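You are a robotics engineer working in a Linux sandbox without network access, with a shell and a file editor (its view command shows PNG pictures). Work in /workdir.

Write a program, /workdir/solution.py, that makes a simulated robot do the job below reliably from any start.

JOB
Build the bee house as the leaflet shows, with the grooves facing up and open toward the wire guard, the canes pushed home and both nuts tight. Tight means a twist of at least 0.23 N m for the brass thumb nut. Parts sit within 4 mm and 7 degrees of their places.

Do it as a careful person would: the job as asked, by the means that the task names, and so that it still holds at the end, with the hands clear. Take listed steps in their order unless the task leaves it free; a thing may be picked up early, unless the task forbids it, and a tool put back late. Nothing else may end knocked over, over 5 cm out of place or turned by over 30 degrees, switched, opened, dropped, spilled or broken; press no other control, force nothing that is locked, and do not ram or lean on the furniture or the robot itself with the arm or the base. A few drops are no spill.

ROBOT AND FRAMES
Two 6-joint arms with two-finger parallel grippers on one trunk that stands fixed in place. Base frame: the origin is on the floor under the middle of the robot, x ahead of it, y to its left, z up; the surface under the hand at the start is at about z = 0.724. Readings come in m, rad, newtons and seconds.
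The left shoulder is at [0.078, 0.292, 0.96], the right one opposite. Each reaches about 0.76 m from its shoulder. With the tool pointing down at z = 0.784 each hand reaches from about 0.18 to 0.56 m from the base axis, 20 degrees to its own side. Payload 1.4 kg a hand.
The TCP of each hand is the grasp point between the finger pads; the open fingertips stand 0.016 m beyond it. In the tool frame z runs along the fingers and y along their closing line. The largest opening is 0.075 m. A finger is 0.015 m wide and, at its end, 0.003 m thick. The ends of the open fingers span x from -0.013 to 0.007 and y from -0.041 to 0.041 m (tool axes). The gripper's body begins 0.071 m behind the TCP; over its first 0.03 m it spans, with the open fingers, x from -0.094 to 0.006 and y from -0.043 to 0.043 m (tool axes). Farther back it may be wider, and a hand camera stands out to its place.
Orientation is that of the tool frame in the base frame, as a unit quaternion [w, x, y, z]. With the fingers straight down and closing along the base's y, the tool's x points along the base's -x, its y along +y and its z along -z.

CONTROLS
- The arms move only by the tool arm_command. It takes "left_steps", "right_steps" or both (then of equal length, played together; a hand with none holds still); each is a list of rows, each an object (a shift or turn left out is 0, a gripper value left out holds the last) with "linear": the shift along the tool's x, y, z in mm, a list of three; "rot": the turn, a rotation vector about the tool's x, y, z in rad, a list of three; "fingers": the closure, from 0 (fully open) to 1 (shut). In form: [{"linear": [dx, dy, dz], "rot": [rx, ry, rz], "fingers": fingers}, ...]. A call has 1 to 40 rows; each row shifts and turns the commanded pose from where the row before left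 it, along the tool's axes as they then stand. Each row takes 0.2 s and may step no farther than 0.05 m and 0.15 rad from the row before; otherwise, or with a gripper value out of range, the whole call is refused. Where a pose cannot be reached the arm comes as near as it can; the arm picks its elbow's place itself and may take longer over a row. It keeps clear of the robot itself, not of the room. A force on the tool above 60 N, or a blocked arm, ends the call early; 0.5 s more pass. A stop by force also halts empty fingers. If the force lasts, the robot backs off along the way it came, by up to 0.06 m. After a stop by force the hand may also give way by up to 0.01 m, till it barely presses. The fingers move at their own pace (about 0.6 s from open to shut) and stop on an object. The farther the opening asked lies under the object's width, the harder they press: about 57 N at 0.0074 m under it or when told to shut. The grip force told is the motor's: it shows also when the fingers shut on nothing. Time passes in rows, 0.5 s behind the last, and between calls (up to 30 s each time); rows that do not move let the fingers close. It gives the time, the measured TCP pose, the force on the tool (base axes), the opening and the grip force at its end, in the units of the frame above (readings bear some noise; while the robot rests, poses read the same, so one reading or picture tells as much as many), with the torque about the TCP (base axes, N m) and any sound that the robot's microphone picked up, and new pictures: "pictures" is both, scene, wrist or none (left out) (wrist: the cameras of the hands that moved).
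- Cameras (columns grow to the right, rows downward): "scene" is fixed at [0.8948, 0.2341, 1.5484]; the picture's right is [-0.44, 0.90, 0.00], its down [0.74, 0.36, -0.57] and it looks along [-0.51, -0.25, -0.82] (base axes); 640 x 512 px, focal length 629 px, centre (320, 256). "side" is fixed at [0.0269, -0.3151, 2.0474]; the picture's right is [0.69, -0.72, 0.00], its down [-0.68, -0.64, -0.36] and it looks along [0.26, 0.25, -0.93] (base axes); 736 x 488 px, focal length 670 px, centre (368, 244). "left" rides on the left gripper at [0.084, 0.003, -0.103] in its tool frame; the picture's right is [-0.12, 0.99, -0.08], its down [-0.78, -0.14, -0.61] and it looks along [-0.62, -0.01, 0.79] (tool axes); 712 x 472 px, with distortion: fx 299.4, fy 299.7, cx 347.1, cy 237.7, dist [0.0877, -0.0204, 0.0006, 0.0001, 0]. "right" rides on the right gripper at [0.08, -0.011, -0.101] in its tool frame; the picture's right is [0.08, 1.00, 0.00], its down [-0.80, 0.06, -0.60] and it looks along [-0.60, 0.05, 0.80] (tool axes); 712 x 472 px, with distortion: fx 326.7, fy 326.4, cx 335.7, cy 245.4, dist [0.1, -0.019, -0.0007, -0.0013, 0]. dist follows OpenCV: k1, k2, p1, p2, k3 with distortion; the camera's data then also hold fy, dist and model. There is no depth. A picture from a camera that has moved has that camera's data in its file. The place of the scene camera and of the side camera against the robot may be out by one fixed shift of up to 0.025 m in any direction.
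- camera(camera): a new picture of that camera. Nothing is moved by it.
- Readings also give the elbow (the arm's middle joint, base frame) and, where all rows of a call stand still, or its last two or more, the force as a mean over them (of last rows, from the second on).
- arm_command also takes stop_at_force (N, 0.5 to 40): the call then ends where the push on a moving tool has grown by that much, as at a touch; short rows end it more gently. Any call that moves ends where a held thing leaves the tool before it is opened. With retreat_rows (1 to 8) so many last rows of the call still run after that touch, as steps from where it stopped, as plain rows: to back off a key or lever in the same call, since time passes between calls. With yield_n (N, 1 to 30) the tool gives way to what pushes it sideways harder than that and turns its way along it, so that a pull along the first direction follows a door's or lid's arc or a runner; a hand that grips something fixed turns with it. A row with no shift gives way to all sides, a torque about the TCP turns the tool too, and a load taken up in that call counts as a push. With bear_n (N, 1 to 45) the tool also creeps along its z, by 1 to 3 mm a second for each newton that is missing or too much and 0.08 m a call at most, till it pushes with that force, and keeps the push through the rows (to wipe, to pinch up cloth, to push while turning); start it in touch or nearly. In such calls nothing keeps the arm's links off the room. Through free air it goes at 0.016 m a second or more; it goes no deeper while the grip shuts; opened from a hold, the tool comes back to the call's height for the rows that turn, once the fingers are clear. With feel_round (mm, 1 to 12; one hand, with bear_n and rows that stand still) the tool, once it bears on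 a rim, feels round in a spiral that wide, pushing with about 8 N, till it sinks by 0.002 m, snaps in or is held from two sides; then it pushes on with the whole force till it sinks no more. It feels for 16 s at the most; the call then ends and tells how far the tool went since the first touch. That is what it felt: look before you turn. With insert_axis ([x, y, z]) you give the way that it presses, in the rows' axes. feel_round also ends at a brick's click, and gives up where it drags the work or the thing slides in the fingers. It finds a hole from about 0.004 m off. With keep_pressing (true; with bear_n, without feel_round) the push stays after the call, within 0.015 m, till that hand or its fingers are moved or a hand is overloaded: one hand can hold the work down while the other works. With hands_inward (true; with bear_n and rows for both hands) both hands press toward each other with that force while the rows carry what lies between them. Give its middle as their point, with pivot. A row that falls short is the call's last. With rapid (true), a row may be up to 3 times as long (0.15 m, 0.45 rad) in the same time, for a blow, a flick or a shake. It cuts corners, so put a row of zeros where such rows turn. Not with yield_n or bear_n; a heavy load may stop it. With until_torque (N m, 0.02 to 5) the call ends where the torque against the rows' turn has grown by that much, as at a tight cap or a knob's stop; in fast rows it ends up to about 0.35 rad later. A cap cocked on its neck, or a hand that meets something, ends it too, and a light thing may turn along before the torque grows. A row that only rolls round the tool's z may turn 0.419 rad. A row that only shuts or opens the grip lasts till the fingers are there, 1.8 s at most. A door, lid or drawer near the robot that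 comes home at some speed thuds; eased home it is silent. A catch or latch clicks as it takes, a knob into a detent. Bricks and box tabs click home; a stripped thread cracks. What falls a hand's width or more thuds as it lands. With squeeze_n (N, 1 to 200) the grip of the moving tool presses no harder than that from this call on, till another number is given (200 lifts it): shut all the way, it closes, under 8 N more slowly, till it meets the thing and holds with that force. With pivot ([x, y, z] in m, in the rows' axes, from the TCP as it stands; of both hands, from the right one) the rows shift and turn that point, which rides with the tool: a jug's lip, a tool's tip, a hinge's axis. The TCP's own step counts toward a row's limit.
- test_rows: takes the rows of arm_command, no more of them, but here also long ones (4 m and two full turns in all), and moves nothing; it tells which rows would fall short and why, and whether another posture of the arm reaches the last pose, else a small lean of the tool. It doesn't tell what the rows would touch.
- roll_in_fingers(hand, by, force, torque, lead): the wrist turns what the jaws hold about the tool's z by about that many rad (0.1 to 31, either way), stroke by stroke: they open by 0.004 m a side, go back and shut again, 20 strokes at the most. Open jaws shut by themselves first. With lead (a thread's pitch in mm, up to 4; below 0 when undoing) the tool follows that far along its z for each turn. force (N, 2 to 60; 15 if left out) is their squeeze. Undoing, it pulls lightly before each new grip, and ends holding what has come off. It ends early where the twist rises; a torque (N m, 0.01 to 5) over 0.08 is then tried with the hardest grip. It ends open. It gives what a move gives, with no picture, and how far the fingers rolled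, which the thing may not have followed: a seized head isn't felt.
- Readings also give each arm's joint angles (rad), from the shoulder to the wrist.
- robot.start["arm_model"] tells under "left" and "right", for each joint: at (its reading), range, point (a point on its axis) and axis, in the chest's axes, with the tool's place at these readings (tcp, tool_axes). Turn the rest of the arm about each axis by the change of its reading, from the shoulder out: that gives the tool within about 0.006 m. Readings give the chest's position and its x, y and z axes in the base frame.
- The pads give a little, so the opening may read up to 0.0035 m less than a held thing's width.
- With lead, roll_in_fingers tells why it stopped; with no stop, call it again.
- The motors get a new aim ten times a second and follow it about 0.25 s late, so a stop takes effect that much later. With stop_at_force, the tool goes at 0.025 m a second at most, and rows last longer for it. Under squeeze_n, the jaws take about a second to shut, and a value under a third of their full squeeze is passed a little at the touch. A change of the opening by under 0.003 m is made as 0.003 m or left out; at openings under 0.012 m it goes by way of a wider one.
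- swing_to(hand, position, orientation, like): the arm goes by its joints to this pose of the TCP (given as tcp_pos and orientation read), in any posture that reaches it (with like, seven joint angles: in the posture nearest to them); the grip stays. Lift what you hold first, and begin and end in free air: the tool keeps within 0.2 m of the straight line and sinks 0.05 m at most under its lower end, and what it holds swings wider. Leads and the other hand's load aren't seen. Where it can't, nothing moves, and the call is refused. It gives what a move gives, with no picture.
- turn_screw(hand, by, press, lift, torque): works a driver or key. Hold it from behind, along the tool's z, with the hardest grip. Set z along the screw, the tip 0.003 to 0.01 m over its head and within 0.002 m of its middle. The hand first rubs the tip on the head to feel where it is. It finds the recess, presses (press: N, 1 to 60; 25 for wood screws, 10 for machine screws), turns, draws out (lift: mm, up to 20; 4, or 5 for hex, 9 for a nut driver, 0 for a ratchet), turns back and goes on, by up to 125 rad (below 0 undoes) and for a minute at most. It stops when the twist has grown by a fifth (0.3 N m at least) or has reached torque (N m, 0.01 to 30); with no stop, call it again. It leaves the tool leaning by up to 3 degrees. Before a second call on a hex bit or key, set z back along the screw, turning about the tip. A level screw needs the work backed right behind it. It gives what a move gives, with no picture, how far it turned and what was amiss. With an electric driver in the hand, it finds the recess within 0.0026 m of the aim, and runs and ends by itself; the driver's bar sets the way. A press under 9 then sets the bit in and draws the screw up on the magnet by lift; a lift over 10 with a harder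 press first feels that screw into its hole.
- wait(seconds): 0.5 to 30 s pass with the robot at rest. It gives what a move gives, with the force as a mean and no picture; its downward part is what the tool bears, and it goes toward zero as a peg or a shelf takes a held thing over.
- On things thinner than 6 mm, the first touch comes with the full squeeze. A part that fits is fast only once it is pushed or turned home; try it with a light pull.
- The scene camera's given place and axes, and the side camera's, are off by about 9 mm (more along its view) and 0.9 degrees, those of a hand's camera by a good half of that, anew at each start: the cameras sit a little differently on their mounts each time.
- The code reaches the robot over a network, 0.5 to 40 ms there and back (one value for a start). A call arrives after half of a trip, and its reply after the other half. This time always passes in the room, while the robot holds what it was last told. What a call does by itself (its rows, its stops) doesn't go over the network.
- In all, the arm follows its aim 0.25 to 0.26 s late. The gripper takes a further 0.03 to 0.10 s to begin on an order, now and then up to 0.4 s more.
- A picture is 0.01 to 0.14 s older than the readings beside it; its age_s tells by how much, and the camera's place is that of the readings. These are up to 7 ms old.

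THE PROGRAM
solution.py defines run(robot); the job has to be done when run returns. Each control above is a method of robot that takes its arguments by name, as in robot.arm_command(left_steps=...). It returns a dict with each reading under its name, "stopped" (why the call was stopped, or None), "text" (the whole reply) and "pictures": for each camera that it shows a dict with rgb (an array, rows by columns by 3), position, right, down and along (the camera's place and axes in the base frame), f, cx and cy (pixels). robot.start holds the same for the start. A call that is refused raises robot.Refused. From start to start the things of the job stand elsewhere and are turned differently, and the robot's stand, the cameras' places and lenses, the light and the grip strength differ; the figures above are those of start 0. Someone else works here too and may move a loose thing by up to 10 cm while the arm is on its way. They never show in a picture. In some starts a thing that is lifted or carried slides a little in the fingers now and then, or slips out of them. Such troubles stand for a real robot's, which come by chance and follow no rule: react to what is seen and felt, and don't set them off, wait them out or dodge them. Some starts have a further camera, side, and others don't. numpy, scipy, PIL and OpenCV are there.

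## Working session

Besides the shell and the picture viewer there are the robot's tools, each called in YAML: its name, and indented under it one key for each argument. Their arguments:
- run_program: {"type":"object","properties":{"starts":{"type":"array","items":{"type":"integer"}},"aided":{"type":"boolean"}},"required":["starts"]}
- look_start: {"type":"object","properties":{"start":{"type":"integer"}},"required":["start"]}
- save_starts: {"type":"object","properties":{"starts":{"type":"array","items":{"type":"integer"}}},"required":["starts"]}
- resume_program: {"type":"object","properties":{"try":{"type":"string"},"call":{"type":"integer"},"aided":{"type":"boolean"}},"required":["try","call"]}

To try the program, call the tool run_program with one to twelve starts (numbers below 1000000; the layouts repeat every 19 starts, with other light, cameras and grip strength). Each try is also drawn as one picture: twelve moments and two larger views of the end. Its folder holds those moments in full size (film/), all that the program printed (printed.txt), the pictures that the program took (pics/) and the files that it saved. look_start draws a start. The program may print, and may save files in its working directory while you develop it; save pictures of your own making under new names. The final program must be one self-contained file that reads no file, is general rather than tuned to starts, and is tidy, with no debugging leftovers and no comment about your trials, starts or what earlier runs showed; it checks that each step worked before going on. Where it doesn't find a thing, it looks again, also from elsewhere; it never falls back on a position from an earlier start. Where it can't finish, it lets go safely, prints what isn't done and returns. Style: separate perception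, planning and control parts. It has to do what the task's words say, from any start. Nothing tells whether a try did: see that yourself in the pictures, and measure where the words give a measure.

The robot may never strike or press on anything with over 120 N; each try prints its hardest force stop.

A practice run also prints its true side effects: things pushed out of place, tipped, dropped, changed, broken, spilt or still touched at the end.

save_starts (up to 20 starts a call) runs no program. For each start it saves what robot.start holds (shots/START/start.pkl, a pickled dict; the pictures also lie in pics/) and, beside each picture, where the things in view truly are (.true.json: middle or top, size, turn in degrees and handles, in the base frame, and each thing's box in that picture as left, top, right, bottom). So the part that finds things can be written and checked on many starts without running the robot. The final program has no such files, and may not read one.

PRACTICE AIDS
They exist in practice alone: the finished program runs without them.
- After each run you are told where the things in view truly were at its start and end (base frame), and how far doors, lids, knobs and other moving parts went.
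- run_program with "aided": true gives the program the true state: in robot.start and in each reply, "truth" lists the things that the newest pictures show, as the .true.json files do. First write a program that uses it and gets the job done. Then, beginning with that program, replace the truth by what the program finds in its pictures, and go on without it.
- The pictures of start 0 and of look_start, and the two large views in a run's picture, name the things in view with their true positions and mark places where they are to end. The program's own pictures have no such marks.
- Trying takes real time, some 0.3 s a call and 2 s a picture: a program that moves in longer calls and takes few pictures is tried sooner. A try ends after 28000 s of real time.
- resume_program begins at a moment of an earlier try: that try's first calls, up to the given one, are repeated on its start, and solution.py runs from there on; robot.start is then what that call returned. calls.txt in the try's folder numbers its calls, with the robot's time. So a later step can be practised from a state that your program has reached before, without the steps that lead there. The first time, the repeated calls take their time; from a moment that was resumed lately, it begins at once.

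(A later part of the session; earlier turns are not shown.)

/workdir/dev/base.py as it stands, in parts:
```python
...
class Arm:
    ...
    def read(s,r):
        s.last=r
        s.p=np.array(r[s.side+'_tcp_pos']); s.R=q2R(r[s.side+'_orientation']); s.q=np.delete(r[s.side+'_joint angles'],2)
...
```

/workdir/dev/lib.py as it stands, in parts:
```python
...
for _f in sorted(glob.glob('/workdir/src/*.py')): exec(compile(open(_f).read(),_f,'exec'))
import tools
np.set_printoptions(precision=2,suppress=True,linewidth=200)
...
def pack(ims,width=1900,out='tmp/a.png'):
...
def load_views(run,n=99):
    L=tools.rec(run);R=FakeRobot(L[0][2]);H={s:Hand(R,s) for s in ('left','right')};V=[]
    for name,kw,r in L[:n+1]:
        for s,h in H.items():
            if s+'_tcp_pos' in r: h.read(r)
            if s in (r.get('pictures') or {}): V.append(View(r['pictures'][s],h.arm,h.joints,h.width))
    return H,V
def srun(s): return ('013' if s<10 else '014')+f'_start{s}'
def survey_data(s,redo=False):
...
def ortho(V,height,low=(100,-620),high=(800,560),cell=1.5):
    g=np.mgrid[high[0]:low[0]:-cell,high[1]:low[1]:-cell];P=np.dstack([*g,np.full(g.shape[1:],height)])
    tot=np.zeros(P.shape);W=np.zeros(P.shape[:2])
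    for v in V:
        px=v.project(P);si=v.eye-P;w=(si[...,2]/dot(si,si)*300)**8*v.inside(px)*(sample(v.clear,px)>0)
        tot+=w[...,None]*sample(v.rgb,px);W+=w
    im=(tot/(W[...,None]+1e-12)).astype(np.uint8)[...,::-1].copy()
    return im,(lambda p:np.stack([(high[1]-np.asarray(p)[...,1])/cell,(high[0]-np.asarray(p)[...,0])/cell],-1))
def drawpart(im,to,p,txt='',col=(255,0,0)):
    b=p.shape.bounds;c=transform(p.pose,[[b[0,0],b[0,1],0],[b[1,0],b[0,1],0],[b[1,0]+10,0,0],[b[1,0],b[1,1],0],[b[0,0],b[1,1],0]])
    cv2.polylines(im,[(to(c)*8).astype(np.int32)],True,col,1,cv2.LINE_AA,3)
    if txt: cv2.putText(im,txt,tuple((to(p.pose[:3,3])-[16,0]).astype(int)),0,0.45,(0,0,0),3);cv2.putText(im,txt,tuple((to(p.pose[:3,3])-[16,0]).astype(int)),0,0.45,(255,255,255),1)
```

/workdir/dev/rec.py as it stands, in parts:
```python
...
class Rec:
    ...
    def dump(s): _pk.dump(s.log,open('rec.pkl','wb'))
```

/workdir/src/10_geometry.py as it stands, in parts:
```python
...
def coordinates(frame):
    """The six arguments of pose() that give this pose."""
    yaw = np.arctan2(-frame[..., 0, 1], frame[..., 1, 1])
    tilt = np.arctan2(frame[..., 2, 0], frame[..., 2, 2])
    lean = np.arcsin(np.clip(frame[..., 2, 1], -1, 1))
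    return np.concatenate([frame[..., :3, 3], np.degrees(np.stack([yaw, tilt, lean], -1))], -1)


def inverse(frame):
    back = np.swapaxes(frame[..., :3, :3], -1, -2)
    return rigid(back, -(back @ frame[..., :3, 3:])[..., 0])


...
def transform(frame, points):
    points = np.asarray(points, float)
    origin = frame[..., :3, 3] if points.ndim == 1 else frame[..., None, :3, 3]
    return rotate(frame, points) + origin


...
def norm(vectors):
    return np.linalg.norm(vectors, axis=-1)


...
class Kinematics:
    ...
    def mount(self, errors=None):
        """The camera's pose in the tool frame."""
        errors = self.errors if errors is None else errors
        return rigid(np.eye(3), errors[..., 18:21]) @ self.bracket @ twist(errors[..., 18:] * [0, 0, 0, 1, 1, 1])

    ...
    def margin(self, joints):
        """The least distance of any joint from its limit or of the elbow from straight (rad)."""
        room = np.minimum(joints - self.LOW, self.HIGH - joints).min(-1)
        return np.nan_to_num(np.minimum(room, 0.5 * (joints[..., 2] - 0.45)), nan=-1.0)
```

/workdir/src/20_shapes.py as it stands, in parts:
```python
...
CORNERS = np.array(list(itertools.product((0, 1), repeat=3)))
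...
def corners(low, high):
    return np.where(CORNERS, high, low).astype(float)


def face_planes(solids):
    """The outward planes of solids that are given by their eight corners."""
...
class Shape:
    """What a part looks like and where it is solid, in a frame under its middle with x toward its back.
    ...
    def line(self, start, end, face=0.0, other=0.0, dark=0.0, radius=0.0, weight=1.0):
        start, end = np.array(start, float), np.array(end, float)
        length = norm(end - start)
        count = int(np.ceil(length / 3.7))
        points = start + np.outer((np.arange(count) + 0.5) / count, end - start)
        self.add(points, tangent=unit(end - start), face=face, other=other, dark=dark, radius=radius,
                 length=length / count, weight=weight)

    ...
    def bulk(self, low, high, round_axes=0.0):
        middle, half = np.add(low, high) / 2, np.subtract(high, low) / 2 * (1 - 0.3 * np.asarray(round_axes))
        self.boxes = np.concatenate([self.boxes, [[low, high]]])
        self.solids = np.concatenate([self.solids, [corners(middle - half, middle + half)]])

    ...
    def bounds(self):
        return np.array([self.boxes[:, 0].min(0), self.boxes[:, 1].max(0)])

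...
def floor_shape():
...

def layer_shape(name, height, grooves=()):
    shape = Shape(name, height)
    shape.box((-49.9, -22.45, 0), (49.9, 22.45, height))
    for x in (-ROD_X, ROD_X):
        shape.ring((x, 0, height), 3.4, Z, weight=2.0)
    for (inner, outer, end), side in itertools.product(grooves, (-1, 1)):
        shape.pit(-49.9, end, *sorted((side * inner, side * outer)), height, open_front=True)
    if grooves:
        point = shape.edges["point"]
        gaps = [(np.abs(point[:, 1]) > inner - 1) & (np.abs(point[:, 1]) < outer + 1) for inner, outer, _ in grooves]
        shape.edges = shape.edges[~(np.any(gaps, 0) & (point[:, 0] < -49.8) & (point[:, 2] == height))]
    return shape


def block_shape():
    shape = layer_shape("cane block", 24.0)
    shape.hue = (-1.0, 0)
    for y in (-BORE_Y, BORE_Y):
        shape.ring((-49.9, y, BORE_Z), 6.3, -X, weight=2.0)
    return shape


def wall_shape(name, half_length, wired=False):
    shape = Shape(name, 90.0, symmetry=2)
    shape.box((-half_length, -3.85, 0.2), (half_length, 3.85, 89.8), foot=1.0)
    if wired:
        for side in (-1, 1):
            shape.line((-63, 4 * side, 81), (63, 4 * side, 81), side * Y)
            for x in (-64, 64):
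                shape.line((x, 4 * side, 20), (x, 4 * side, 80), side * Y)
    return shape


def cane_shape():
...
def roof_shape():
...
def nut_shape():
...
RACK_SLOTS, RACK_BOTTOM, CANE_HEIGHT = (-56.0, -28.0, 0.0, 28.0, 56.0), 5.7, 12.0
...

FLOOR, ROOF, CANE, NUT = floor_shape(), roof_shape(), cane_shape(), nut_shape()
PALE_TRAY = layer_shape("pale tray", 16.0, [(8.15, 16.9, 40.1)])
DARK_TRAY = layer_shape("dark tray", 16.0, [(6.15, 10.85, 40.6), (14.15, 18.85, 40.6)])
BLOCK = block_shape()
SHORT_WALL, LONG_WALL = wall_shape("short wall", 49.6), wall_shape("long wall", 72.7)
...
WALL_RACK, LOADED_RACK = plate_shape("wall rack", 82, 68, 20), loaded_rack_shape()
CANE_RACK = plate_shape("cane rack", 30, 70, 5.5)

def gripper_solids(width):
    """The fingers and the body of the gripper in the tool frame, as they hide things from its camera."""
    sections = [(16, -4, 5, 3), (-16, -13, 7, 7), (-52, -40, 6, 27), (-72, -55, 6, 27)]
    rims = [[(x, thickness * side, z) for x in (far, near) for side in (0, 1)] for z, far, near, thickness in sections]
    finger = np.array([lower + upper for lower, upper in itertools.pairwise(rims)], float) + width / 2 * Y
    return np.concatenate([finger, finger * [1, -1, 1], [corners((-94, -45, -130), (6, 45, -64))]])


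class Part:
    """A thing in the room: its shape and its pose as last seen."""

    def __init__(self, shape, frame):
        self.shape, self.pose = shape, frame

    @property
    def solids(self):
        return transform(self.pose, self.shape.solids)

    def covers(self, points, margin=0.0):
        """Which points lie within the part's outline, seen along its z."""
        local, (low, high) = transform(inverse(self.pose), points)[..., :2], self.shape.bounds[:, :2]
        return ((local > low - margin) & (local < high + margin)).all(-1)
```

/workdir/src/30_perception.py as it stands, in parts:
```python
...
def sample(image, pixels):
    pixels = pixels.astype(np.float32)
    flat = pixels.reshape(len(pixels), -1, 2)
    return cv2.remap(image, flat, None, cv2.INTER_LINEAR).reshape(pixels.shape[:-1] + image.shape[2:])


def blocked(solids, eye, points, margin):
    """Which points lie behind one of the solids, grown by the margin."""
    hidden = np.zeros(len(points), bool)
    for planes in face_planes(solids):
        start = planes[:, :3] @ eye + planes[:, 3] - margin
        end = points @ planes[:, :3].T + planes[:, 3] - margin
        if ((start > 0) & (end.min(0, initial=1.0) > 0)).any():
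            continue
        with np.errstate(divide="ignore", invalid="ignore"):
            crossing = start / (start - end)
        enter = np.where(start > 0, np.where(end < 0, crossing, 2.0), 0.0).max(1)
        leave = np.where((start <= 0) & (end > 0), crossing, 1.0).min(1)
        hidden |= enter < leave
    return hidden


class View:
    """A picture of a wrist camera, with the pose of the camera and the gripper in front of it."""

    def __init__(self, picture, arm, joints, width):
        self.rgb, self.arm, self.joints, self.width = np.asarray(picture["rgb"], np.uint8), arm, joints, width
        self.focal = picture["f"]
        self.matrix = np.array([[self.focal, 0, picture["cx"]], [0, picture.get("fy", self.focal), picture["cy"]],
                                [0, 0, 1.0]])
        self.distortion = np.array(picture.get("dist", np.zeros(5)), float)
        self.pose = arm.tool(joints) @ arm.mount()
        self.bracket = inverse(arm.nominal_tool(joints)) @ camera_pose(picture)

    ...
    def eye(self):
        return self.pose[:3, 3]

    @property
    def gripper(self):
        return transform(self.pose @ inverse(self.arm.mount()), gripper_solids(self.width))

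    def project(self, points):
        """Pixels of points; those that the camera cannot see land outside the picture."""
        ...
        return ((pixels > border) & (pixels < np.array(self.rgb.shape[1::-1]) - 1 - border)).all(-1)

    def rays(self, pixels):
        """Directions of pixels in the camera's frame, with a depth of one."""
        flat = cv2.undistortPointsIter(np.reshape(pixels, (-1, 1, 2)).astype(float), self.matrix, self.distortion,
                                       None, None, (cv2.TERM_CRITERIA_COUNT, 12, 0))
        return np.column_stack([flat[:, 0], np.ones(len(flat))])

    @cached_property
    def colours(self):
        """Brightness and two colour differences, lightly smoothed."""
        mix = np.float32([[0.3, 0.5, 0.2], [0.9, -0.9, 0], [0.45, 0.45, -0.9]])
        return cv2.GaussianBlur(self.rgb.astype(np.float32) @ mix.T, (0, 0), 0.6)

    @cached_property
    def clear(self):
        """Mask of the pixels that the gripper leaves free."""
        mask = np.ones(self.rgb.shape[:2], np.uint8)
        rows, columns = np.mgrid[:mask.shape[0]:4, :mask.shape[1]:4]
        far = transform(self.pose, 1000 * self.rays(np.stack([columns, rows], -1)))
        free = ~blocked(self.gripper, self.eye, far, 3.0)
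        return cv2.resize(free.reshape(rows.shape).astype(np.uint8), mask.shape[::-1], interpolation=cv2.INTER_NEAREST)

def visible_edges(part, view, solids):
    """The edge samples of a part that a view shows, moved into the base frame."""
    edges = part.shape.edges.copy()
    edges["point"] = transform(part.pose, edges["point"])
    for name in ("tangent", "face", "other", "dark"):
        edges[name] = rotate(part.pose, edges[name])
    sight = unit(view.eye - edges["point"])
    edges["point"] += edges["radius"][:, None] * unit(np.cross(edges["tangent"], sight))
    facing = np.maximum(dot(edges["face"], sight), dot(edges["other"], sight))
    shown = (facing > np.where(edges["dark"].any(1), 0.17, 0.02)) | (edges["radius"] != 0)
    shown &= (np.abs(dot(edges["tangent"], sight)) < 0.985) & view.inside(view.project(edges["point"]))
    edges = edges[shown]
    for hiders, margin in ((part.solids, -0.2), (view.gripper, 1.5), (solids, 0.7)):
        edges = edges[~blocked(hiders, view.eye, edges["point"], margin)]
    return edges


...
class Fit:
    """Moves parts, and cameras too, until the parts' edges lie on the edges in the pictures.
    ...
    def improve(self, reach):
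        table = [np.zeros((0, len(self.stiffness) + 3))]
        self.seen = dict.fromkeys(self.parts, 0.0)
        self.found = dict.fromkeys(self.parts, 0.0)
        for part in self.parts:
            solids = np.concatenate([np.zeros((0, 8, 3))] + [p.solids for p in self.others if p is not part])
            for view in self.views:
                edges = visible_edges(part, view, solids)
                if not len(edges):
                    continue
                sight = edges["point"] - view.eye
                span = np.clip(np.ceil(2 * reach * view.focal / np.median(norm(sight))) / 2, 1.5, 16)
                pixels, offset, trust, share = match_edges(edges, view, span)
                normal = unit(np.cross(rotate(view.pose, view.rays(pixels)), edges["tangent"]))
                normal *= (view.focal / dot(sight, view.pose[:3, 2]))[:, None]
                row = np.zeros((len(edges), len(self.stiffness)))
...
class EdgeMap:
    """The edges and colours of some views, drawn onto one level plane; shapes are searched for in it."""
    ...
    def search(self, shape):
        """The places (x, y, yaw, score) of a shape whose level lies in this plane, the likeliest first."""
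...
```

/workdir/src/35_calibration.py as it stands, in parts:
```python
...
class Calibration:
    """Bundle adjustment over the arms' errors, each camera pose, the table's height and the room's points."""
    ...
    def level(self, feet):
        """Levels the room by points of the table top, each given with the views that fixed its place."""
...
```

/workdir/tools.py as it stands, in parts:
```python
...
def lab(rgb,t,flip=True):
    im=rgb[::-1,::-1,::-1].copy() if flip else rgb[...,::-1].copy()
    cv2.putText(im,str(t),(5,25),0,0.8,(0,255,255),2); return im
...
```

View /workdir/tmp/a.png

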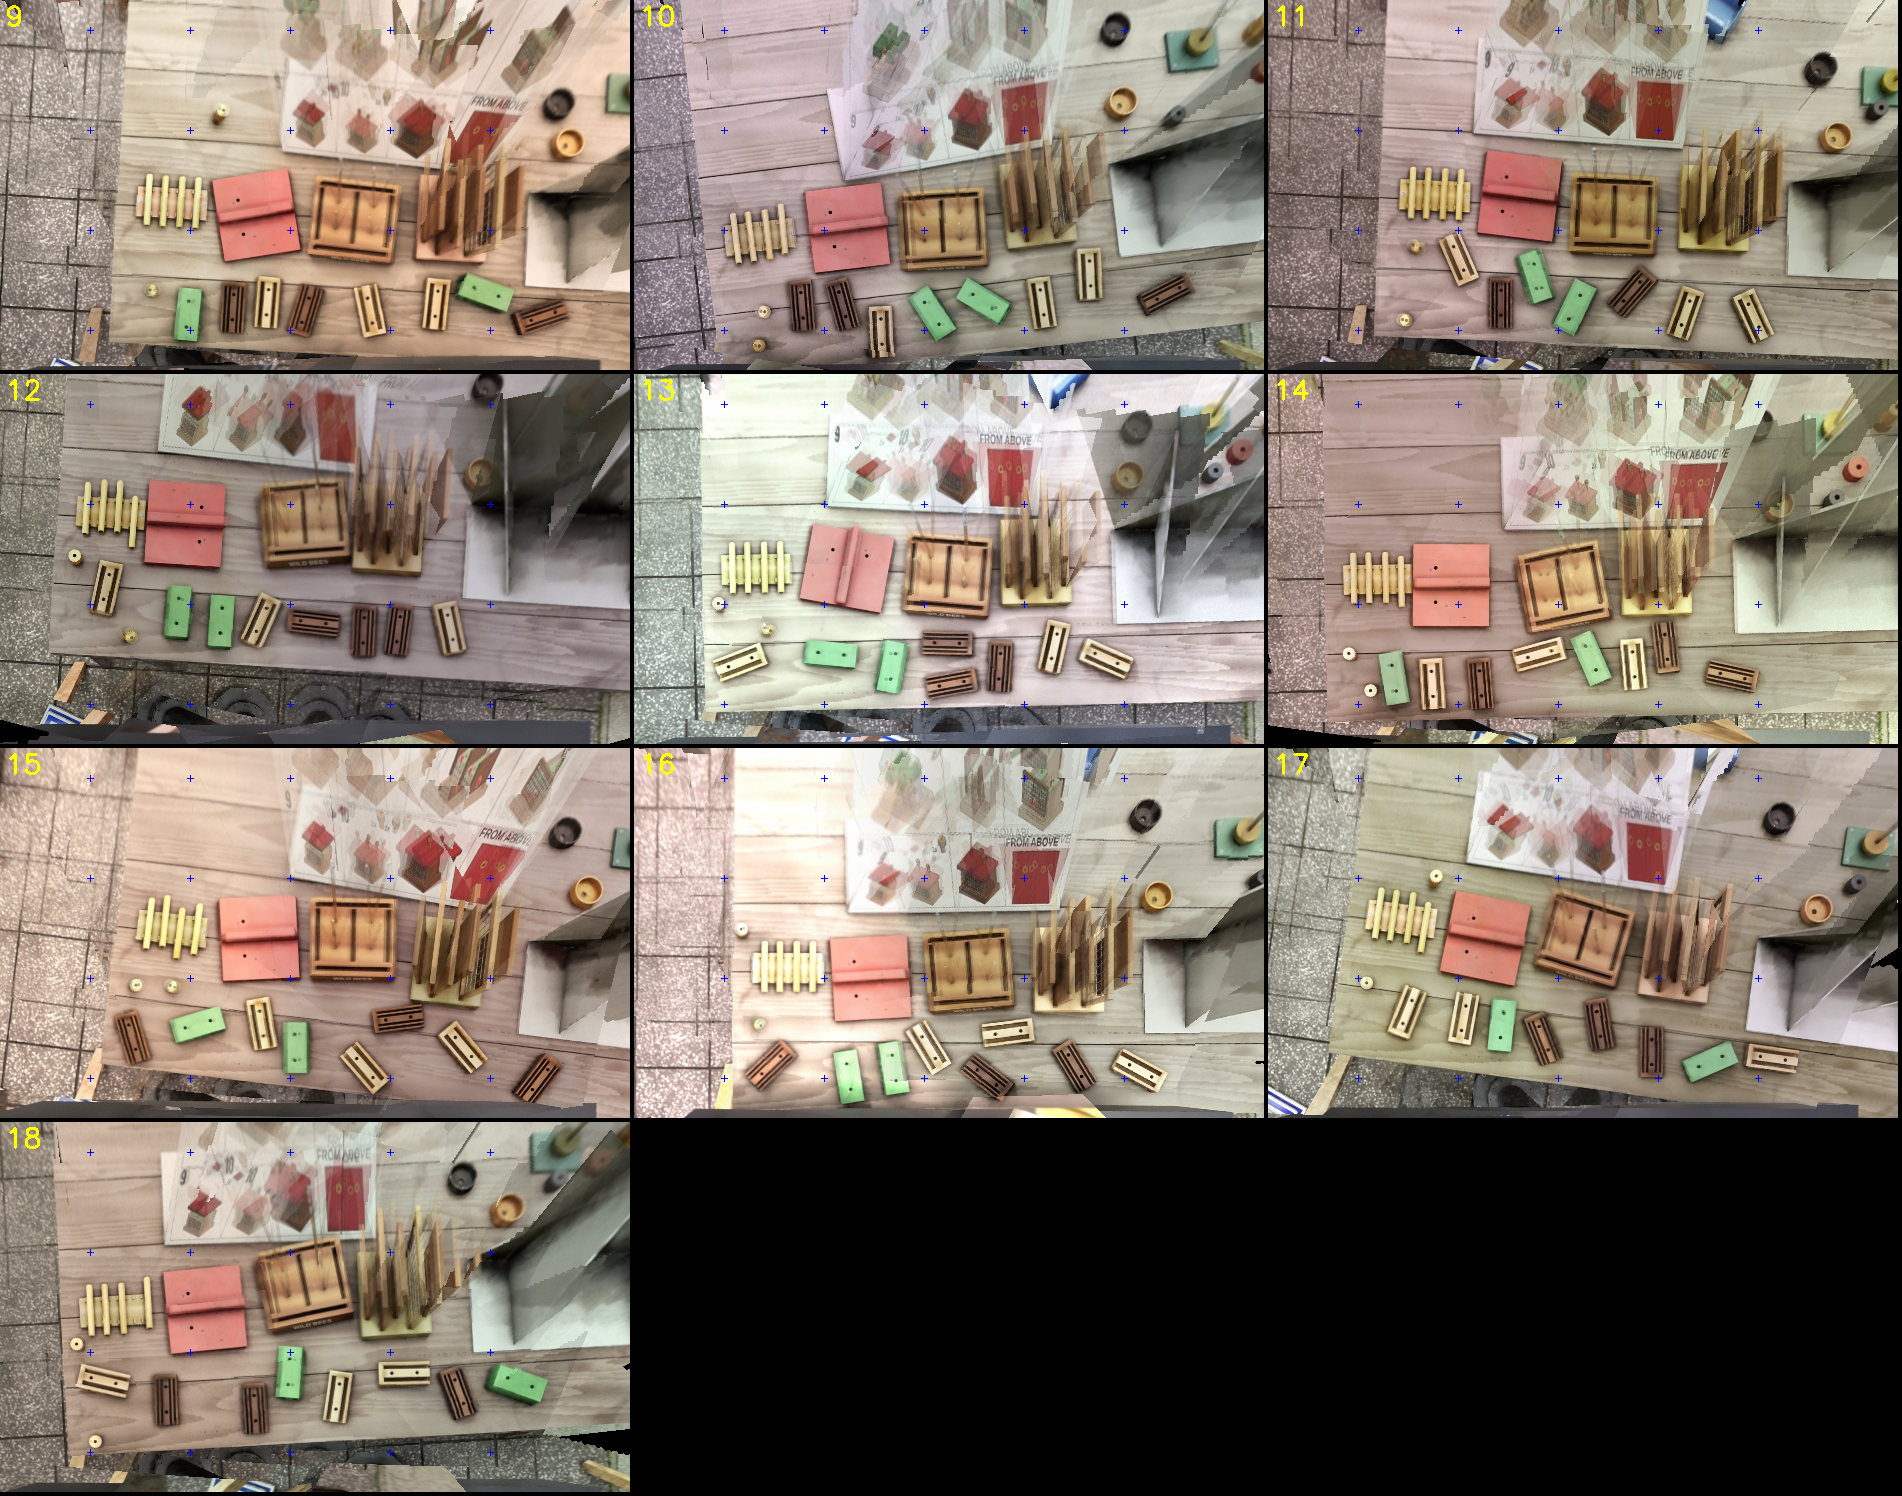

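```bash
cd /workdir && python3 - <<'E'
s=open('src/20_shapes.py').read()
a=s.index('def block_shape');b=s.index('def wall_shape')
s=s[:a]+s[b:]
s=s.replace('def layer_shape(name, height, grooves=()):\n    shape = Shape(name, height)','def layer_shape(name, height, grooves=(), hue=(0, 0)):\n    shape = Shape(name, height, hue=hue)')
s=s.replace('BLOCK = block_shape()','BLOCK = layer_shape("cane block", 24.0, hue=(-1.0, 0))')
s=s.replace('''FLOOR, ROOF, CANE, NUT = floor_shape(), roof_shape(), cane_shape(), nut_shape()''','''def stand_shape():
    """A leaflet stand from behind, with its frame in the left end of its foot."""
    shape = Shape("leaflet stand", 3.0)
    shape.line((-95, 84, 3), (-95, -80, 3), Z, dark=-X)
    shape.line((-95, 84, 3), (85, 84, 3), Z, dark=Y)
    shape.line((-80, 1, 3), (60, 1, 3), Z, weight=0.5)
    shape.bulk((-95, -337, 0), (95, 84, 3))
    board = corners((91, -337, 0), (97, 84, 310)) - 180 * np.outer(CORNERS[:, 2], X)
    gussets = corners((-85, -255, 0), (93, 3, 215)) + np.outer(CORNERS[:, 2] * (52 - 175 * CORNERS[:, 0]), X)
    shape.solids = np.concatenate([shape.solids, [board, gussets]])
    return shape


FLOOR, ROOF, CANE, NUT, STAND = floor_shape(), roof_shape(), cane_shape(), nut_shape(), stand_shape()''')
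a=s.index('def gripper_solids')
s=s[:a]+'''def gripper_solids(width):
    """The fingers and the body of the gripper in the tool frame."""
    sections = [(16, -8, 5.5, 3.5), (-13, -31, 7, 8.5), (-43, -66, 7, 21.5), (-57, -93, 7, 26.5), (-72, -94, 7, 26.5)]
    rims = np.array([[(x, thickness * side, z) for x in (far, near) for side in (0, 1)]
                     for z, far, near, thickness in sections])
    finger = np.stack([rims[1:], rims[:-1]], 2).reshape(-1, 8, 3) + width / 2 * Y
    return np.concatenate([finger, finger * [1, -1, 1], [corners((-94, -44, -100), (7, 44, -70))]])


NO_SOLIDS = np.zeros((0, 8, 3))
WRIST_SOLIDS = np.array([corners((6, -30, -150), (102, 30, -97)), corners((-76, -30, -200), (6, 30, -100))])
LINK_SOLIDS = {2: corners((0, -32, -5), (245, 32, 92)), 3: corners((-35, -46, -35), (105, 46, 50))}
CHEST_SOLID = corners((-100, -425, 797), (160, 425, 855))


class Part:
    """A thing in the room with its pose as last seen; once it is built in, it moves with its parent."""

    def __init__(self, shape, frame, parent=None):
        self.shape, self.local, self.parent = shape, frame, parent

    @property
    def pose(self):
        return self.parent.pose @ self.local if self.parent else self.local

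    @pose.setter
    def pose(self, frame):
        self.local = inverse(self.parent.pose) @ frame if self.parent else frame

    def attach(self, parent):
        frame, self.parent = self.pose, parent
        self.pose = frame

    @property
    def solids(self):
        return transform(self.pose, self.shape.solids)

    @property
    def middle(self):
        return transform(self.pose, self.shape.bounds.mean(0))

    def covers(self, points, margin=0.0):
        """Which points lie within the part's outline, seen along its z."""
        local, (low, high) = transform(inverse(self.pose), points)[..., :2], self.shape.bounds[:, :2]
        return ((local > low - margin) & (local < high + margin)).all(-1)


def solids_of(things, *left_out):
    return np.concatenate([NO_SOLIDS] + [thing.solids for thing in things if thing not in left_out])
'''
open('src/20_shapes.py','w').write(s)
E
cat > tmp/t.py <<'E'
exec(open('dev/lib.py').read())
ims=[]
for s in (7,2):
  H,V,table,pts,*_=survey_data(s)
  for v in V[4:6]:
    im=v.rgb.copy();c,_=cv2.findContours(v.clear,cv2.RETR_LIST,1);cv2.drawContours(im,c,-1,(255,0,0),1);ims.append(cv2.resize(tools.lab(im,s),None,fx=.6,fy=.6,interpolation=3))
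pack(ims,1800)
E
rm -f tmp/a.png; ./py tmp/t.py
```

```text
(no output)
```

View /workdir/tmp/a.png

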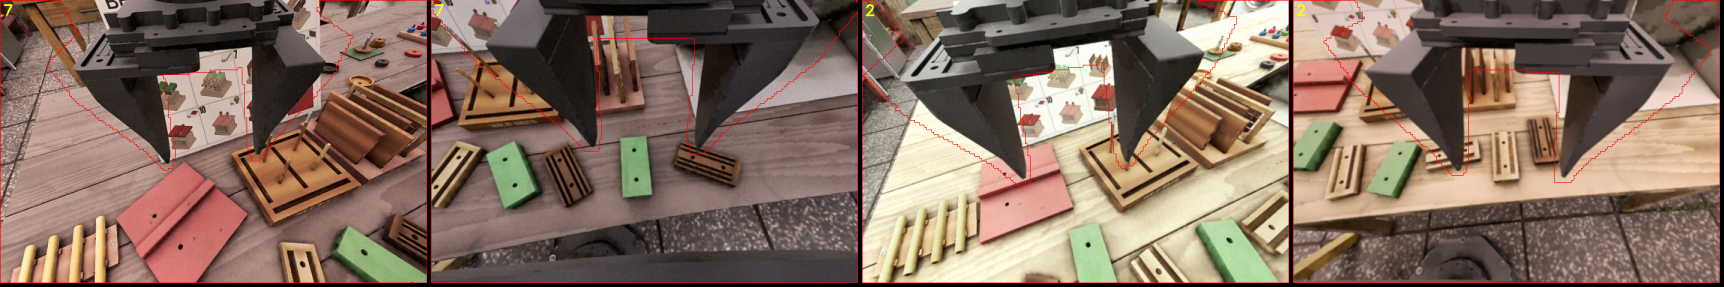

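```bash
cd /workdir && python3 - <<'E'
s=open('src/30_perception.py').read()
a=s.index('def blocked');b=s.index('class View')
s=s[:a]+'''def blocked(planes, eye, points, margin):
    """Which points lie behind one of the solids with these face planes, grown by the margin."""
    if not len(points):
        return np.zeros(0, bool)
    hull = np.r_[[eye], corners(points.min(0), points.max(0))]
    planes = planes[(planes[..., :3] @ hull.T + planes[..., 3:] < margin).any(2).all(1)]
    start = (planes[..., :3] @ eye + planes[..., 3] - margin)[..., None]
    end = planes[..., :3] @ points.T + planes[..., 3:] - margin
    with np.errstate(divide="ignore", invalid="ignore"):
        crossing = start / (start - end)
    enter = np.where(start > 0, np.where(end < 0, crossing, 2.0), 0.0).max(1)
    leave = np.where((start <= 0) & (end > 0), crossing, 1.0).min(1)
    return (enter < leave).any(0)


'''+s[b:]
s=s.replace('''    def gripper(self):
        return transform(self.pose @ inverse(self.arm.mount()), gripper_solids(self.width))''','''    def gripper(self):
        """The face planes of the gripper."""
        return self.gripper_planes @ self.arm.mount() @ inverse(self.pose)''')
s=s.replace('''        self.rgb, self.arm, self.joints, self.width = np.asarray(picture["rgb"], np.uint8), arm, joints, width
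''','''        self.rgb, self.arm, self.joints = np.asarray(picture["rgb"], np.uint8), arm, joints
        self.gripper_planes = face_planes(gripper_solids(width))
''')
s=s.replace('def visible_edges(part, view, solids):','def visible_edges(part, view, hiders):')
s=s.replace('''    for hiders, margin in ((part.solids, -0.2), (view.gripper, 1.5), (solids, 0.7)):
        edges = edges[~blocked(hiders, view.eye, edges["point"], margin)]''','''    for planes, margin in ((part.planes, -0.2), (view.gripper, 0.7), (hiders, 0.7)):
        edges = edges[~blocked(planes, view.eye, edges["point"], margin)]''')
s=s.replace('''            solids = np.concatenate([np.zeros((0, 8, 3))] + [p.solids for p in self.others if p is not part])
            for view in self.views:
                edges = visible_edges(part, view, solids)''','''            hiders = face_planes(solids_of(self.others, part))
            for view in self.views:
                edges = visible_edges(part, view, hiders)''')
open('src/30_perception.py','w').write(s)
s=open('src/20_shapes.py').read()
s=s.replace('''    @property
    def middle(self):''','''    @property
    def planes(self):
        return self.shape.planes @ inverse(self.pose)

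    @property
    def middle(self):''')
s=s.replace('''    @cached_property
    def half_turn(self):''','''    @cached_property
    def planes(self):
        return face_planes(self.solids)

    @cached_property
    def half_turn(self):''')
open('src/20_shapes.py','w').write(s)
E
cat > src/40_room.py <<'E'


# =============================================================================
# Perception: the things on the table
# =============================================================================

KIT = {FLOOR: 1, LOADED_RACK: 1, STAND: 1, ROOF: 1, PALE_TRAY: 3, BLOCK: 2, DARK_TRAY: 3, CANE: 4, NUT: 2}
PROOF = {PALE_TRAY: 0.6, DARK_TRAY: 0.55, BLOCK: 0.5, STAND: 0.3}
LOOK_ALIKE = {PALE_TRAY: DARK_TRAY, DARK_TRAY: PALE_TRAY}


def view_worth(part, view, hiders):
    """How much of a part a view shows, and how closely."""
    edges = visible_edges(part, view, hiders)
    return np.sum(edges["length"] * edges["weight"] * (200 / norm(edges["point"] - view.eye)) ** 1.5)


class Room:
    """The table's height, the parts on it and the obstacles round them."""

    LOW, HIGH = np.array([120.0, -680.0]), np.array([840.0, 560.0])

    def __init__(self, views):
        self.table, self.parts, self.sightings = 720.0, [], {}
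        calibration = Calibration(views)
        for shape in (FLOOR, LOADED_RACK, STAND, ROOF, PALE_TRAY, BLOCK, DARK_TRAY):
            self.detect(shape, views, KIT[shape])
            self.table = np.median([part.pose[2, 3] for part in self.parts] or [self.table])
        lying = [part for part in self.parts if part.shape is not STAND]
        if len(lying) >= 3:
            calibration.level([(part.pose[:3, 3], self.sightings[part]) for part in lying])
            self.table = calibration.table
        for part in self.parts:
            x, y, _, yaw = coordinates(part.pose)[:4]
            part.pose = pose(x, y, self.table, yaw)
            Fit([part], self.sightings[part], self.parts, {part: (3, 3, 1, 0.2, 0.2, 2)}, (3, 2, 1, 0.5))
        for shape in (CANE, NUT):
            self.detect(shape, views, KIT[shape])
        self.clutter = self.columns(calibration.points[np.bincount(calibration.point_of, calibration.misfit < 1) >= 3])

    def all(self, shape):
        return [part for part in self.parts if part.shape is shape]

    def columns(self, points):
        """Solids under the points that stand above the table and belong to no known part."""
        above = (points[:, 2] > self.table + 25) & (points[:, 2] < self.table + 400) & (points[:, 0] > 200)
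        points = points[above & ~np.any([part.covers(points, 12) for part in self.parts], 0) & (points[:, 0] < 900)]
        points = points[(norm(points[:, None] - points) < 60).sum(1) >= 3]
        cells = np.round(points[:, :2] / [30, 120])
        groups = [points[(cells == cell).all(1)] for cell in np.unique(cells, axis=0)]
        return np.reshape([corners((*group.min(0)[:2] - (3, 30), self.table), group.max(0) + (40, 30, 10))
                           for group in groups], (-1, 8, 3))

    def detect(self, shape, views, count, low=LOW, high=HIGH):
        """Searches the views for so many more parts of a shape; they join the room."""
        height = self.table + (CANE_HEIGHT if shape is CANE else 0)
        hiders, found, tried = face_planes(solids_of(self.parts)), [], []
        for x, y, yaw, _ in EdgeMap(views, height + shape.level, low, high).search(shape):
            guess = Part(shape, pose(x, y, height, yaw))
            spots = transform(guess.pose, np.outer([-0.6, 0, 0.6], X * shape.bounds[1, 0]))
            if any(part.covers(spots, 2).any() for part in self.parts + found if part.shape is not CANE_RACK):
                continue
            best = sorted(views, key=lambda view: -view_worth(guess, view, hiders))[:5]
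            quality, part = self.identify(guess, best)
            tried.append(round(quality, 2))
            if part.shape is shape and quality > PROOF.get(shape, 0.42):
                found.append(part)
                self.sightings[part] = best
            if len(found) == count or len(tried) > 2 * count + 4:
                break
        self.parts += found
        trace("detect", shape.name, len(found), np.array(tried))
        return found

    def identify(self, guess, views):
        """The best fit near a guess, also turned round or of the shape that looks alike, with its quality."""
        shapes = [guess.shape] + ([LOOK_ALIKE[guess.shape]] if guess.shape in LOOK_ALIKE else [])
        turns = [np.eye(4)] + [guess.shape.half_turn] * (guess.shape in (FLOOR, ROOF, PALE_TRAY, DARK_TRAY))
        parts = [Part(shape, guess.pose @ turn) for shape in shapes for turn in turns]
        fits = [Fit([part], views, self.parts, {part: (5, 5, 4, 0.6, 0.6, 3)}, (5, 3, 2, 1, 0.5)) for part in parts]
        return max(((fit.quality(part), part) for fit, part in zip(fits, parts)), key=lambda pair: pair[0])
E
sed -i 's/^import tools$/import tools\nVERBOSE=False\ndef trace(*a):\n    if VERBOSE: print(*a)/' dev/lib.py
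cat > tmp/r1.py <<'E'
exec(open('dev/lib.py').read())
for s in map(int,sys.argv[1:]):
    LOG=[]
    def trace(*a): LOG.append(a)
    t=time.time();H,V=load_views(srun(s));R=Room(V)
    print(s,round(time.time()-t),len(R.clutter),*[f'{a[1]} {a[2]} {a[3]}' for a in LOG if len(a[3])>a[2] or a[1] in('cane','leaflet stand')])
    pickle.dump(([(h.arm.errors,h.arm.bracket) for h in H.values()],[v.pose for v in V],R.table,[(p.shape.name,p.pose) for p in R.parts],R.clutter),open(f'tmp/room{s}.pkl','wb'))
E
export OMP_NUM_THREADS=1 OPENBLAS_NUM_THREADS=1; ./py tmp/r1.py 0 1 2 3 4 5 6 7 8 9 > tmp/l0 2>&1 & ./py tmp/r1.py 10 11 12 13 14 15 16 17 18 > tmp/l1 2>&1; wait; cat tmp/l0 tmp/l1
```

```text
0 28 10 leaflet stand 1 [0.96] cane 4 [0.8  0.79 0.81 0.67]
1 27 12 leaflet stand 1 [0.93] cane 4 [0.82 0.82 0.81 0.82]
2 28 12 leaflet stand 1 [0.94] cane 4 [0.79 0.78 0.75 0.61]
3 28 10 leaflet stand 1 [0.94] cane 4 [0.81 0.81 0.78 0.74]
4 28 14 leaflet stand 1 [0.96] cane 4 [0.77 0.8  0.8  0.43]
5 27 16 leaflet stand 1 [0.95] cane 4 [0.85 0.85 0.83 0.78]
6 27 13 leaflet stand 1 [0.94] cane 4 [0.86 0.87 0.4  0.85 0.84]
7 26 10 leaflet stand 1 [0.97] cane 4 [0.87 0.88 0.85 0.85]
8 27 13 leaflet stand 1 [0.97] cane 4 [0.84 0.85 0.85 0.41 0.85]
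9 25 13 leaflet stand 1 [0.95] cane 4 [0.87 0.86 0.86 0.89]
10 29 13 leaflet stand 1 [0.96] cane 4 [0.79 0.83 0.9  0.88]
11 30 12 leaflet stand 1 [0.97] dark tray 2 [0.74 0.73 0.4  0.29 0.32 0.33 0.3  0.2  0.33 0.31 0.24] cane 4 [0.87 0.84 0.84 0.85]
12 28 10 leaflet stand 1 [0.95] cane 4 [0.89 0.87 0.87 0.84]
13 28 11 leaflet stand 1 [0.96] cane 4 [0.84 0.83 0.83 0.75]
14 27 13 leaflet stand 1 [0.96] cane 4 [0.86 0.87 0.82 0.83]
15 27 18 leaflet stand 1 [0.97] cane 4 [0.83 0.85 0.85 0.84]
16 27 14 leaflet stand 1 [0.96] cane 4 [0.68 0.69 0.66 0.47]
17 26 11 leaflet stand 1 [0.97] cane 4 [0.85 0.86 0.82 0.69]
18 26 13 leaflet stand 1 [0.97] cane 4 [0.87 0.82 0.81 0.79]
```

```bash
cd /workdir && cat >> dev/lib.py <<'E'
SHAPES={v.name:v for v in list(globals().values()) if isinstance(v,Shape)}
def load_room(s):
    H,V=load_views(srun(s));E,P,table,parts,clutter=pickle.load(open(f'/workdir/tmp/room{s}.pkl','rb'))
    for h,e in zip(H.values(),E): h.arm.errors,h.arm.bracket=e
    for v,p in zip(V,P): v.pose=p
    R=Room.__new__(Room);R.table=table;R.parts=[Part(SHAPES[n],p) for n,p in parts];R.clutter=clutter;R.sightings={}
    return H,V,R
def drawroom(V,R,cell=2.0,txt=''):
    im,to=ortho(V,R.table+12,(120,-680),(860,580),cell)
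    for p in R.parts: drawpart(im,to,p)
    for c in R.clutter: cv2.rectangle(im,tuple(to(c[0]).astype(int)),tuple(to(c[7]).astype(int)),(0,0,255),1)
    cv2.putText(im,str(txt),(5,25),0,0.9,(0,255,255),2)
    return im
E
cat > tmp/t.py <<'E'
exec(open('dev/lib.py').read())
ims=[]
for s in (4,16,2):
    H,V,R=load_room(s);ims.append(drawroom(V,R,2,s))
pack(ims,1920)
for s in range(19):
    parts=pickle.load(open(f'tmp/room{s}.pkl','rb'))[3]
    print(s,[tuple(p[:2,3].round().astype(int).tolist()) for n,p in parts if n=='nut'],[round(p[2,3]-parts[0][1][2,3],1).item() for n,p in parts if n=='cane'],end='; ')
E
rm -f tmp/a.png; ./py tmp/t.py
```

```text
0 [(419, 314), (334, 309)] [11.5, 11.6, 12.3, 10.7]; 1 [(442, 445), (491, 342)] [10.6, 10.7, 10.7, 10.3]; 2 [(309, 437), (379, 394)] [12.0, 11.9, 11.8, 6.1]; 3 [(213, 255), (360, 365)] [12.0, 12.0, 12.0, 8.5]; 4 [(412, 170), (758, 228)] [12.1, 12.4, 12.3, 10.8]; 5 [(183, 58), (193, 444)] [11.8, 11.8, 12.1, 12.1]; 6 [(218, 379), (448, 493)] [12.1, 12.3, 12.2, 12.3]; 7 [(177, 431), (305, 404)] [12.1, 13.7, 11.6, 11.3]; 8 [(370, 286), (431, 185)] [11.9, 11.6, 11.9, 11.4]; 9 [(278, 275), (628, 142)] [12.7, 12.7, 12.7, 12.6]; 10 [(172, 331), (238, 320)] [11.1, 11.4, 11.1, 11.0]; 11 [(363, 284), (220, 303)] [12.3, 12.2, 12.1, 12.1]; 12 [(337, 324), (492, 427)] [12.5, 12.6, 12.6, 12.1]; 13 [(347, 315), (399, 411)] [11.4, 11.4, 11.3, 11.6]; 14 [(230, 373), (300, 413)] [12.0, 11.9, 11.4, 11.3]; 15 [(382, 235), (386, 309)] [12.1, 11.9, 11.9, 12.1]; 16 [(309, 331), (495, 362)] [12.0, 12.0, 12.4, 10.1]; 17 [(391, 381), (596, 247)] [11.7, 11.8, 11.8, 12.0]; 18 [(224, 387), (416, 422)] [11.0, 10.9, 10.9, 11.3]; 
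```

View /workdir/tmp/a.png

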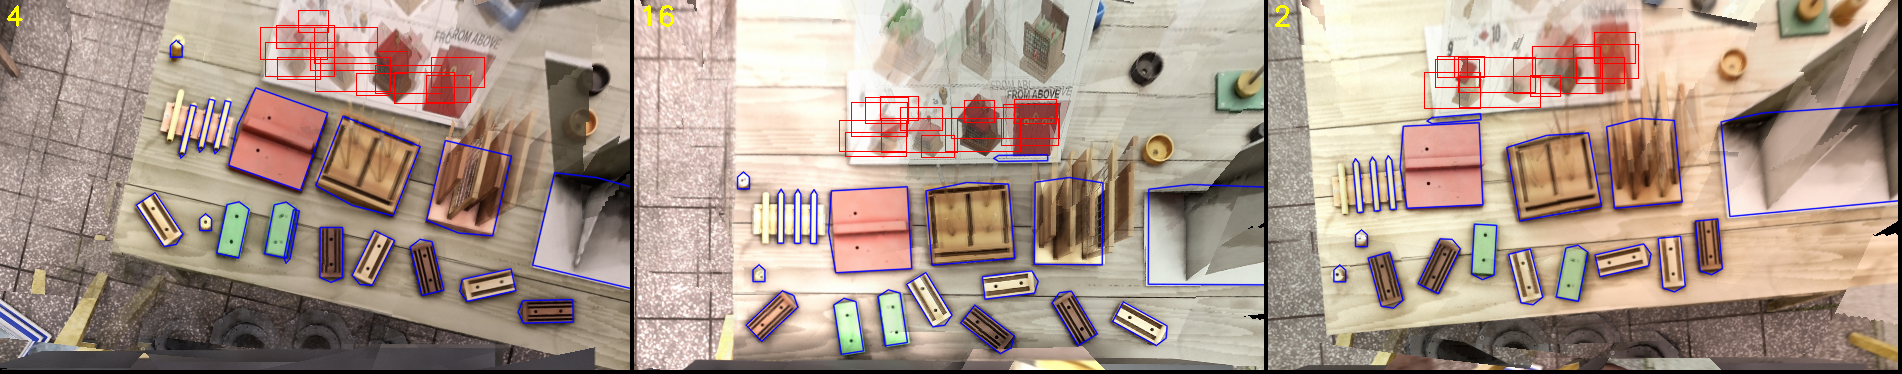

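```bash
cd /workdir && cat > tmp/t.py <<'E'
exec(open('dev/lib.py').read())
out=[]
for s in map(int,sys.argv[2:]):
    H,V,R=load_room(s);C=R.all(CANE);R.parts=[p for p in R.parts if p.shape is not CANE]
    mid=np.median([c.middle for c in C[:3]],0);hid=face_planes(solids_of(R.parts));k=0;found=[]
    for x,y,yaw,sc in EdgeMap(V,R.table+12,R.LOW,R.HIGH).search(CANE):
        g=Part(CANE,pose(x,y,R.table+12,yaw));spots=transform(g.pose,np.outer([-30,0,30],X))
        if any(p.covers(spots,2).any() for p in R.parts+found): continue
        best=sorted(V,key=lambda v:-view_worth(g,v,hid))[:5];q,p=R.identify(g,best)
        true=norm(p.middle-mid)<90 and q>.6 and abs(p.middle[2]-R.table-12)<2.5
        if true: found.append(p)
        pts=transform(p.pose,np.outer(np.linspace(-44,44,23),X));v=best[0];c=sample(v.colours,v.project(pts));ref=np.median(v.colours[v.clear>0],0)
        h=c[:,1:]/(c[:,:1]+40)-ref[1:]/(ref[0]+40)
        near=min(m for m in range(0,40) if m==39 or any(o.covers(spots,m).any() for o in R.parts))
        out.append((s,true,k,sc,q,*np.median(h,0),np.median(c[:,0])/ref[0],near));k+=1
        if k>13: break
np.save(sys.argv[1],np.array(out,float))
E
export OMP_NUM_THREADS=1 OPENBLAS_NUM_THREADS=1; ./py tmp/t.py tmp/o0 0 1 2 3 4 5 6 7 8 9 & ./py tmp/t.py tmp/o1 10 11 12 13 14 15 16 17 18; wait; python3 -c "
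import numpy as np;np.set_printoptions(precision=2,suppress=True,linewidth=200)
o=np.r_[np.load('tmp/o0.npy'),np.load('tmp/o1.npy')];t=o[:,1]>0;print(np.bincount(o[t,0].astype(int)))
print(np.percentile(o[t,2:],[0,5,50,100],axis=0));print(np.percentile(o[~t,2:],[0,50,95,100],axis=0));print(o[~t&(o[:,4]>.5)])"
```

```text
[4 4 4 4 4 4 4 4 4 4 4 4 4 4 4 4 4 4 4]
[[ 0.    0.7   0.66 -0.1  -0.02  1.16 20.  ]
 [ 0.    0.82  0.73 -0.09  0.02  1.19 24.  ]
 [ 1.5   1.    0.83 -0.02  0.09  1.39 39.  ]
 [ 8.    1.18  0.9   0.02  0.22  1.77 39.  ]]
[[ 2.    0.58  0.   -0.37 -0.12  0.    3.  ]
 [ 8.5   0.71  0.4   0.03  0.05  0.79  9.  ]
 [13.    0.85  0.57  0.1   0.21  1.31 39.  ]
 [13.    0.97  0.81  0.4   0.29  1.42 39.  ]]
[[ 1.    0.    4.    0.79  0.56  0.1   0.08  0.24  5.  ]
 [ 1.    0.    5.    0.72  0.81 -0.22  0.04  0.61  3.  ]
 [ 1.    0.    6.    0.71  0.54 -0.02 -0.05  0.68 39.  ]
 [ 1.    0.    7.    0.71  0.5  -0.01 -0.04  0.67 39.  ]
 [ 1.    0.    8.    0.71  0.52 -0.01 -0.05  0.68 39.  ]
 [ 1.    0.   10.    0.7   0.58 -0.01 -0.05  0.68 39.  ]
 [ 2.    0.    3.    0.81  0.61  0.05  0.08  0.85  7.  ]
 [ 2.    0.    4.    0.8   0.71  0.05  0.08  0.84  6.  ]
 [ 2.    0.    5.    0.79  0.64  0.05  0.08  0.82  5.  ]
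 [ 3.    0.    3.    0.97  0.74 -0.32  0.    0.74  4.  ]
 [ 3.    0.    9.    0.75  0.52  0.1   0.11  1.06 10.  ]
 [ 4.    0.    5.    0.74  0.53  0.01  0.03  0.81 16.  ]
 [ 4.    0.    6.    0.74  0.54  0.01  0.03  0.82 13.  ]
 [ 4.    0.    7.    0.73  0.52  0.01  0.03  0.8  17.  ]
 [ 5.    0.    6.    0.61  0.52 -0.02 -0.03  1.05 15.  ]
 [ 5.    0.    7.    0.61  0.52  0.02  0.02  1.07 10.  ]
 [ 6.    0.   10.    0.71  0.54  0.02  0.06  0.78 33.  ]
 [ 6.    0.   11.    0.7   0.56  0.02  0.06  0.79 34.  ]
 [ 6.    0.   12.    0.69  0.54  0.02  0.06  0.78 34.  ]
 [ 8.    0.    5.    0.87  0.55  0.08  0.18  0.52  3.  ]
 [ 8.    0.    6.    0.83  0.66 -0.08 -0.12  1.11 39.  ]
 [ 9.    0.    4.    0.84  0.55 -0.28  0.02  0.54  4.  ]
 [10.    0.    4.    0.88  0.57  0.04  0.06  0.67  6.  ]
 [11.    0.    4.    0.84  0.62  0.04  0.19  1.16  7.  ]
 [11.    0.    6.    0.79  0.55  0.04  0.2   1.16  6.  ]
 [12.    0.    6.    0.64  0.53 -0.03 -0.02  0.45 39.  ]
 [12.    0.   13.    0.6   0.51 -0.03 -0.02  0.58 39.  ]
 [15.    0.    4.    0.95  0.74 -0.27  0.06  0.51  3.  ]
 [16.    0.    6.    0.78  0.51  0.02  0.01  0.66 39.  ]]
```

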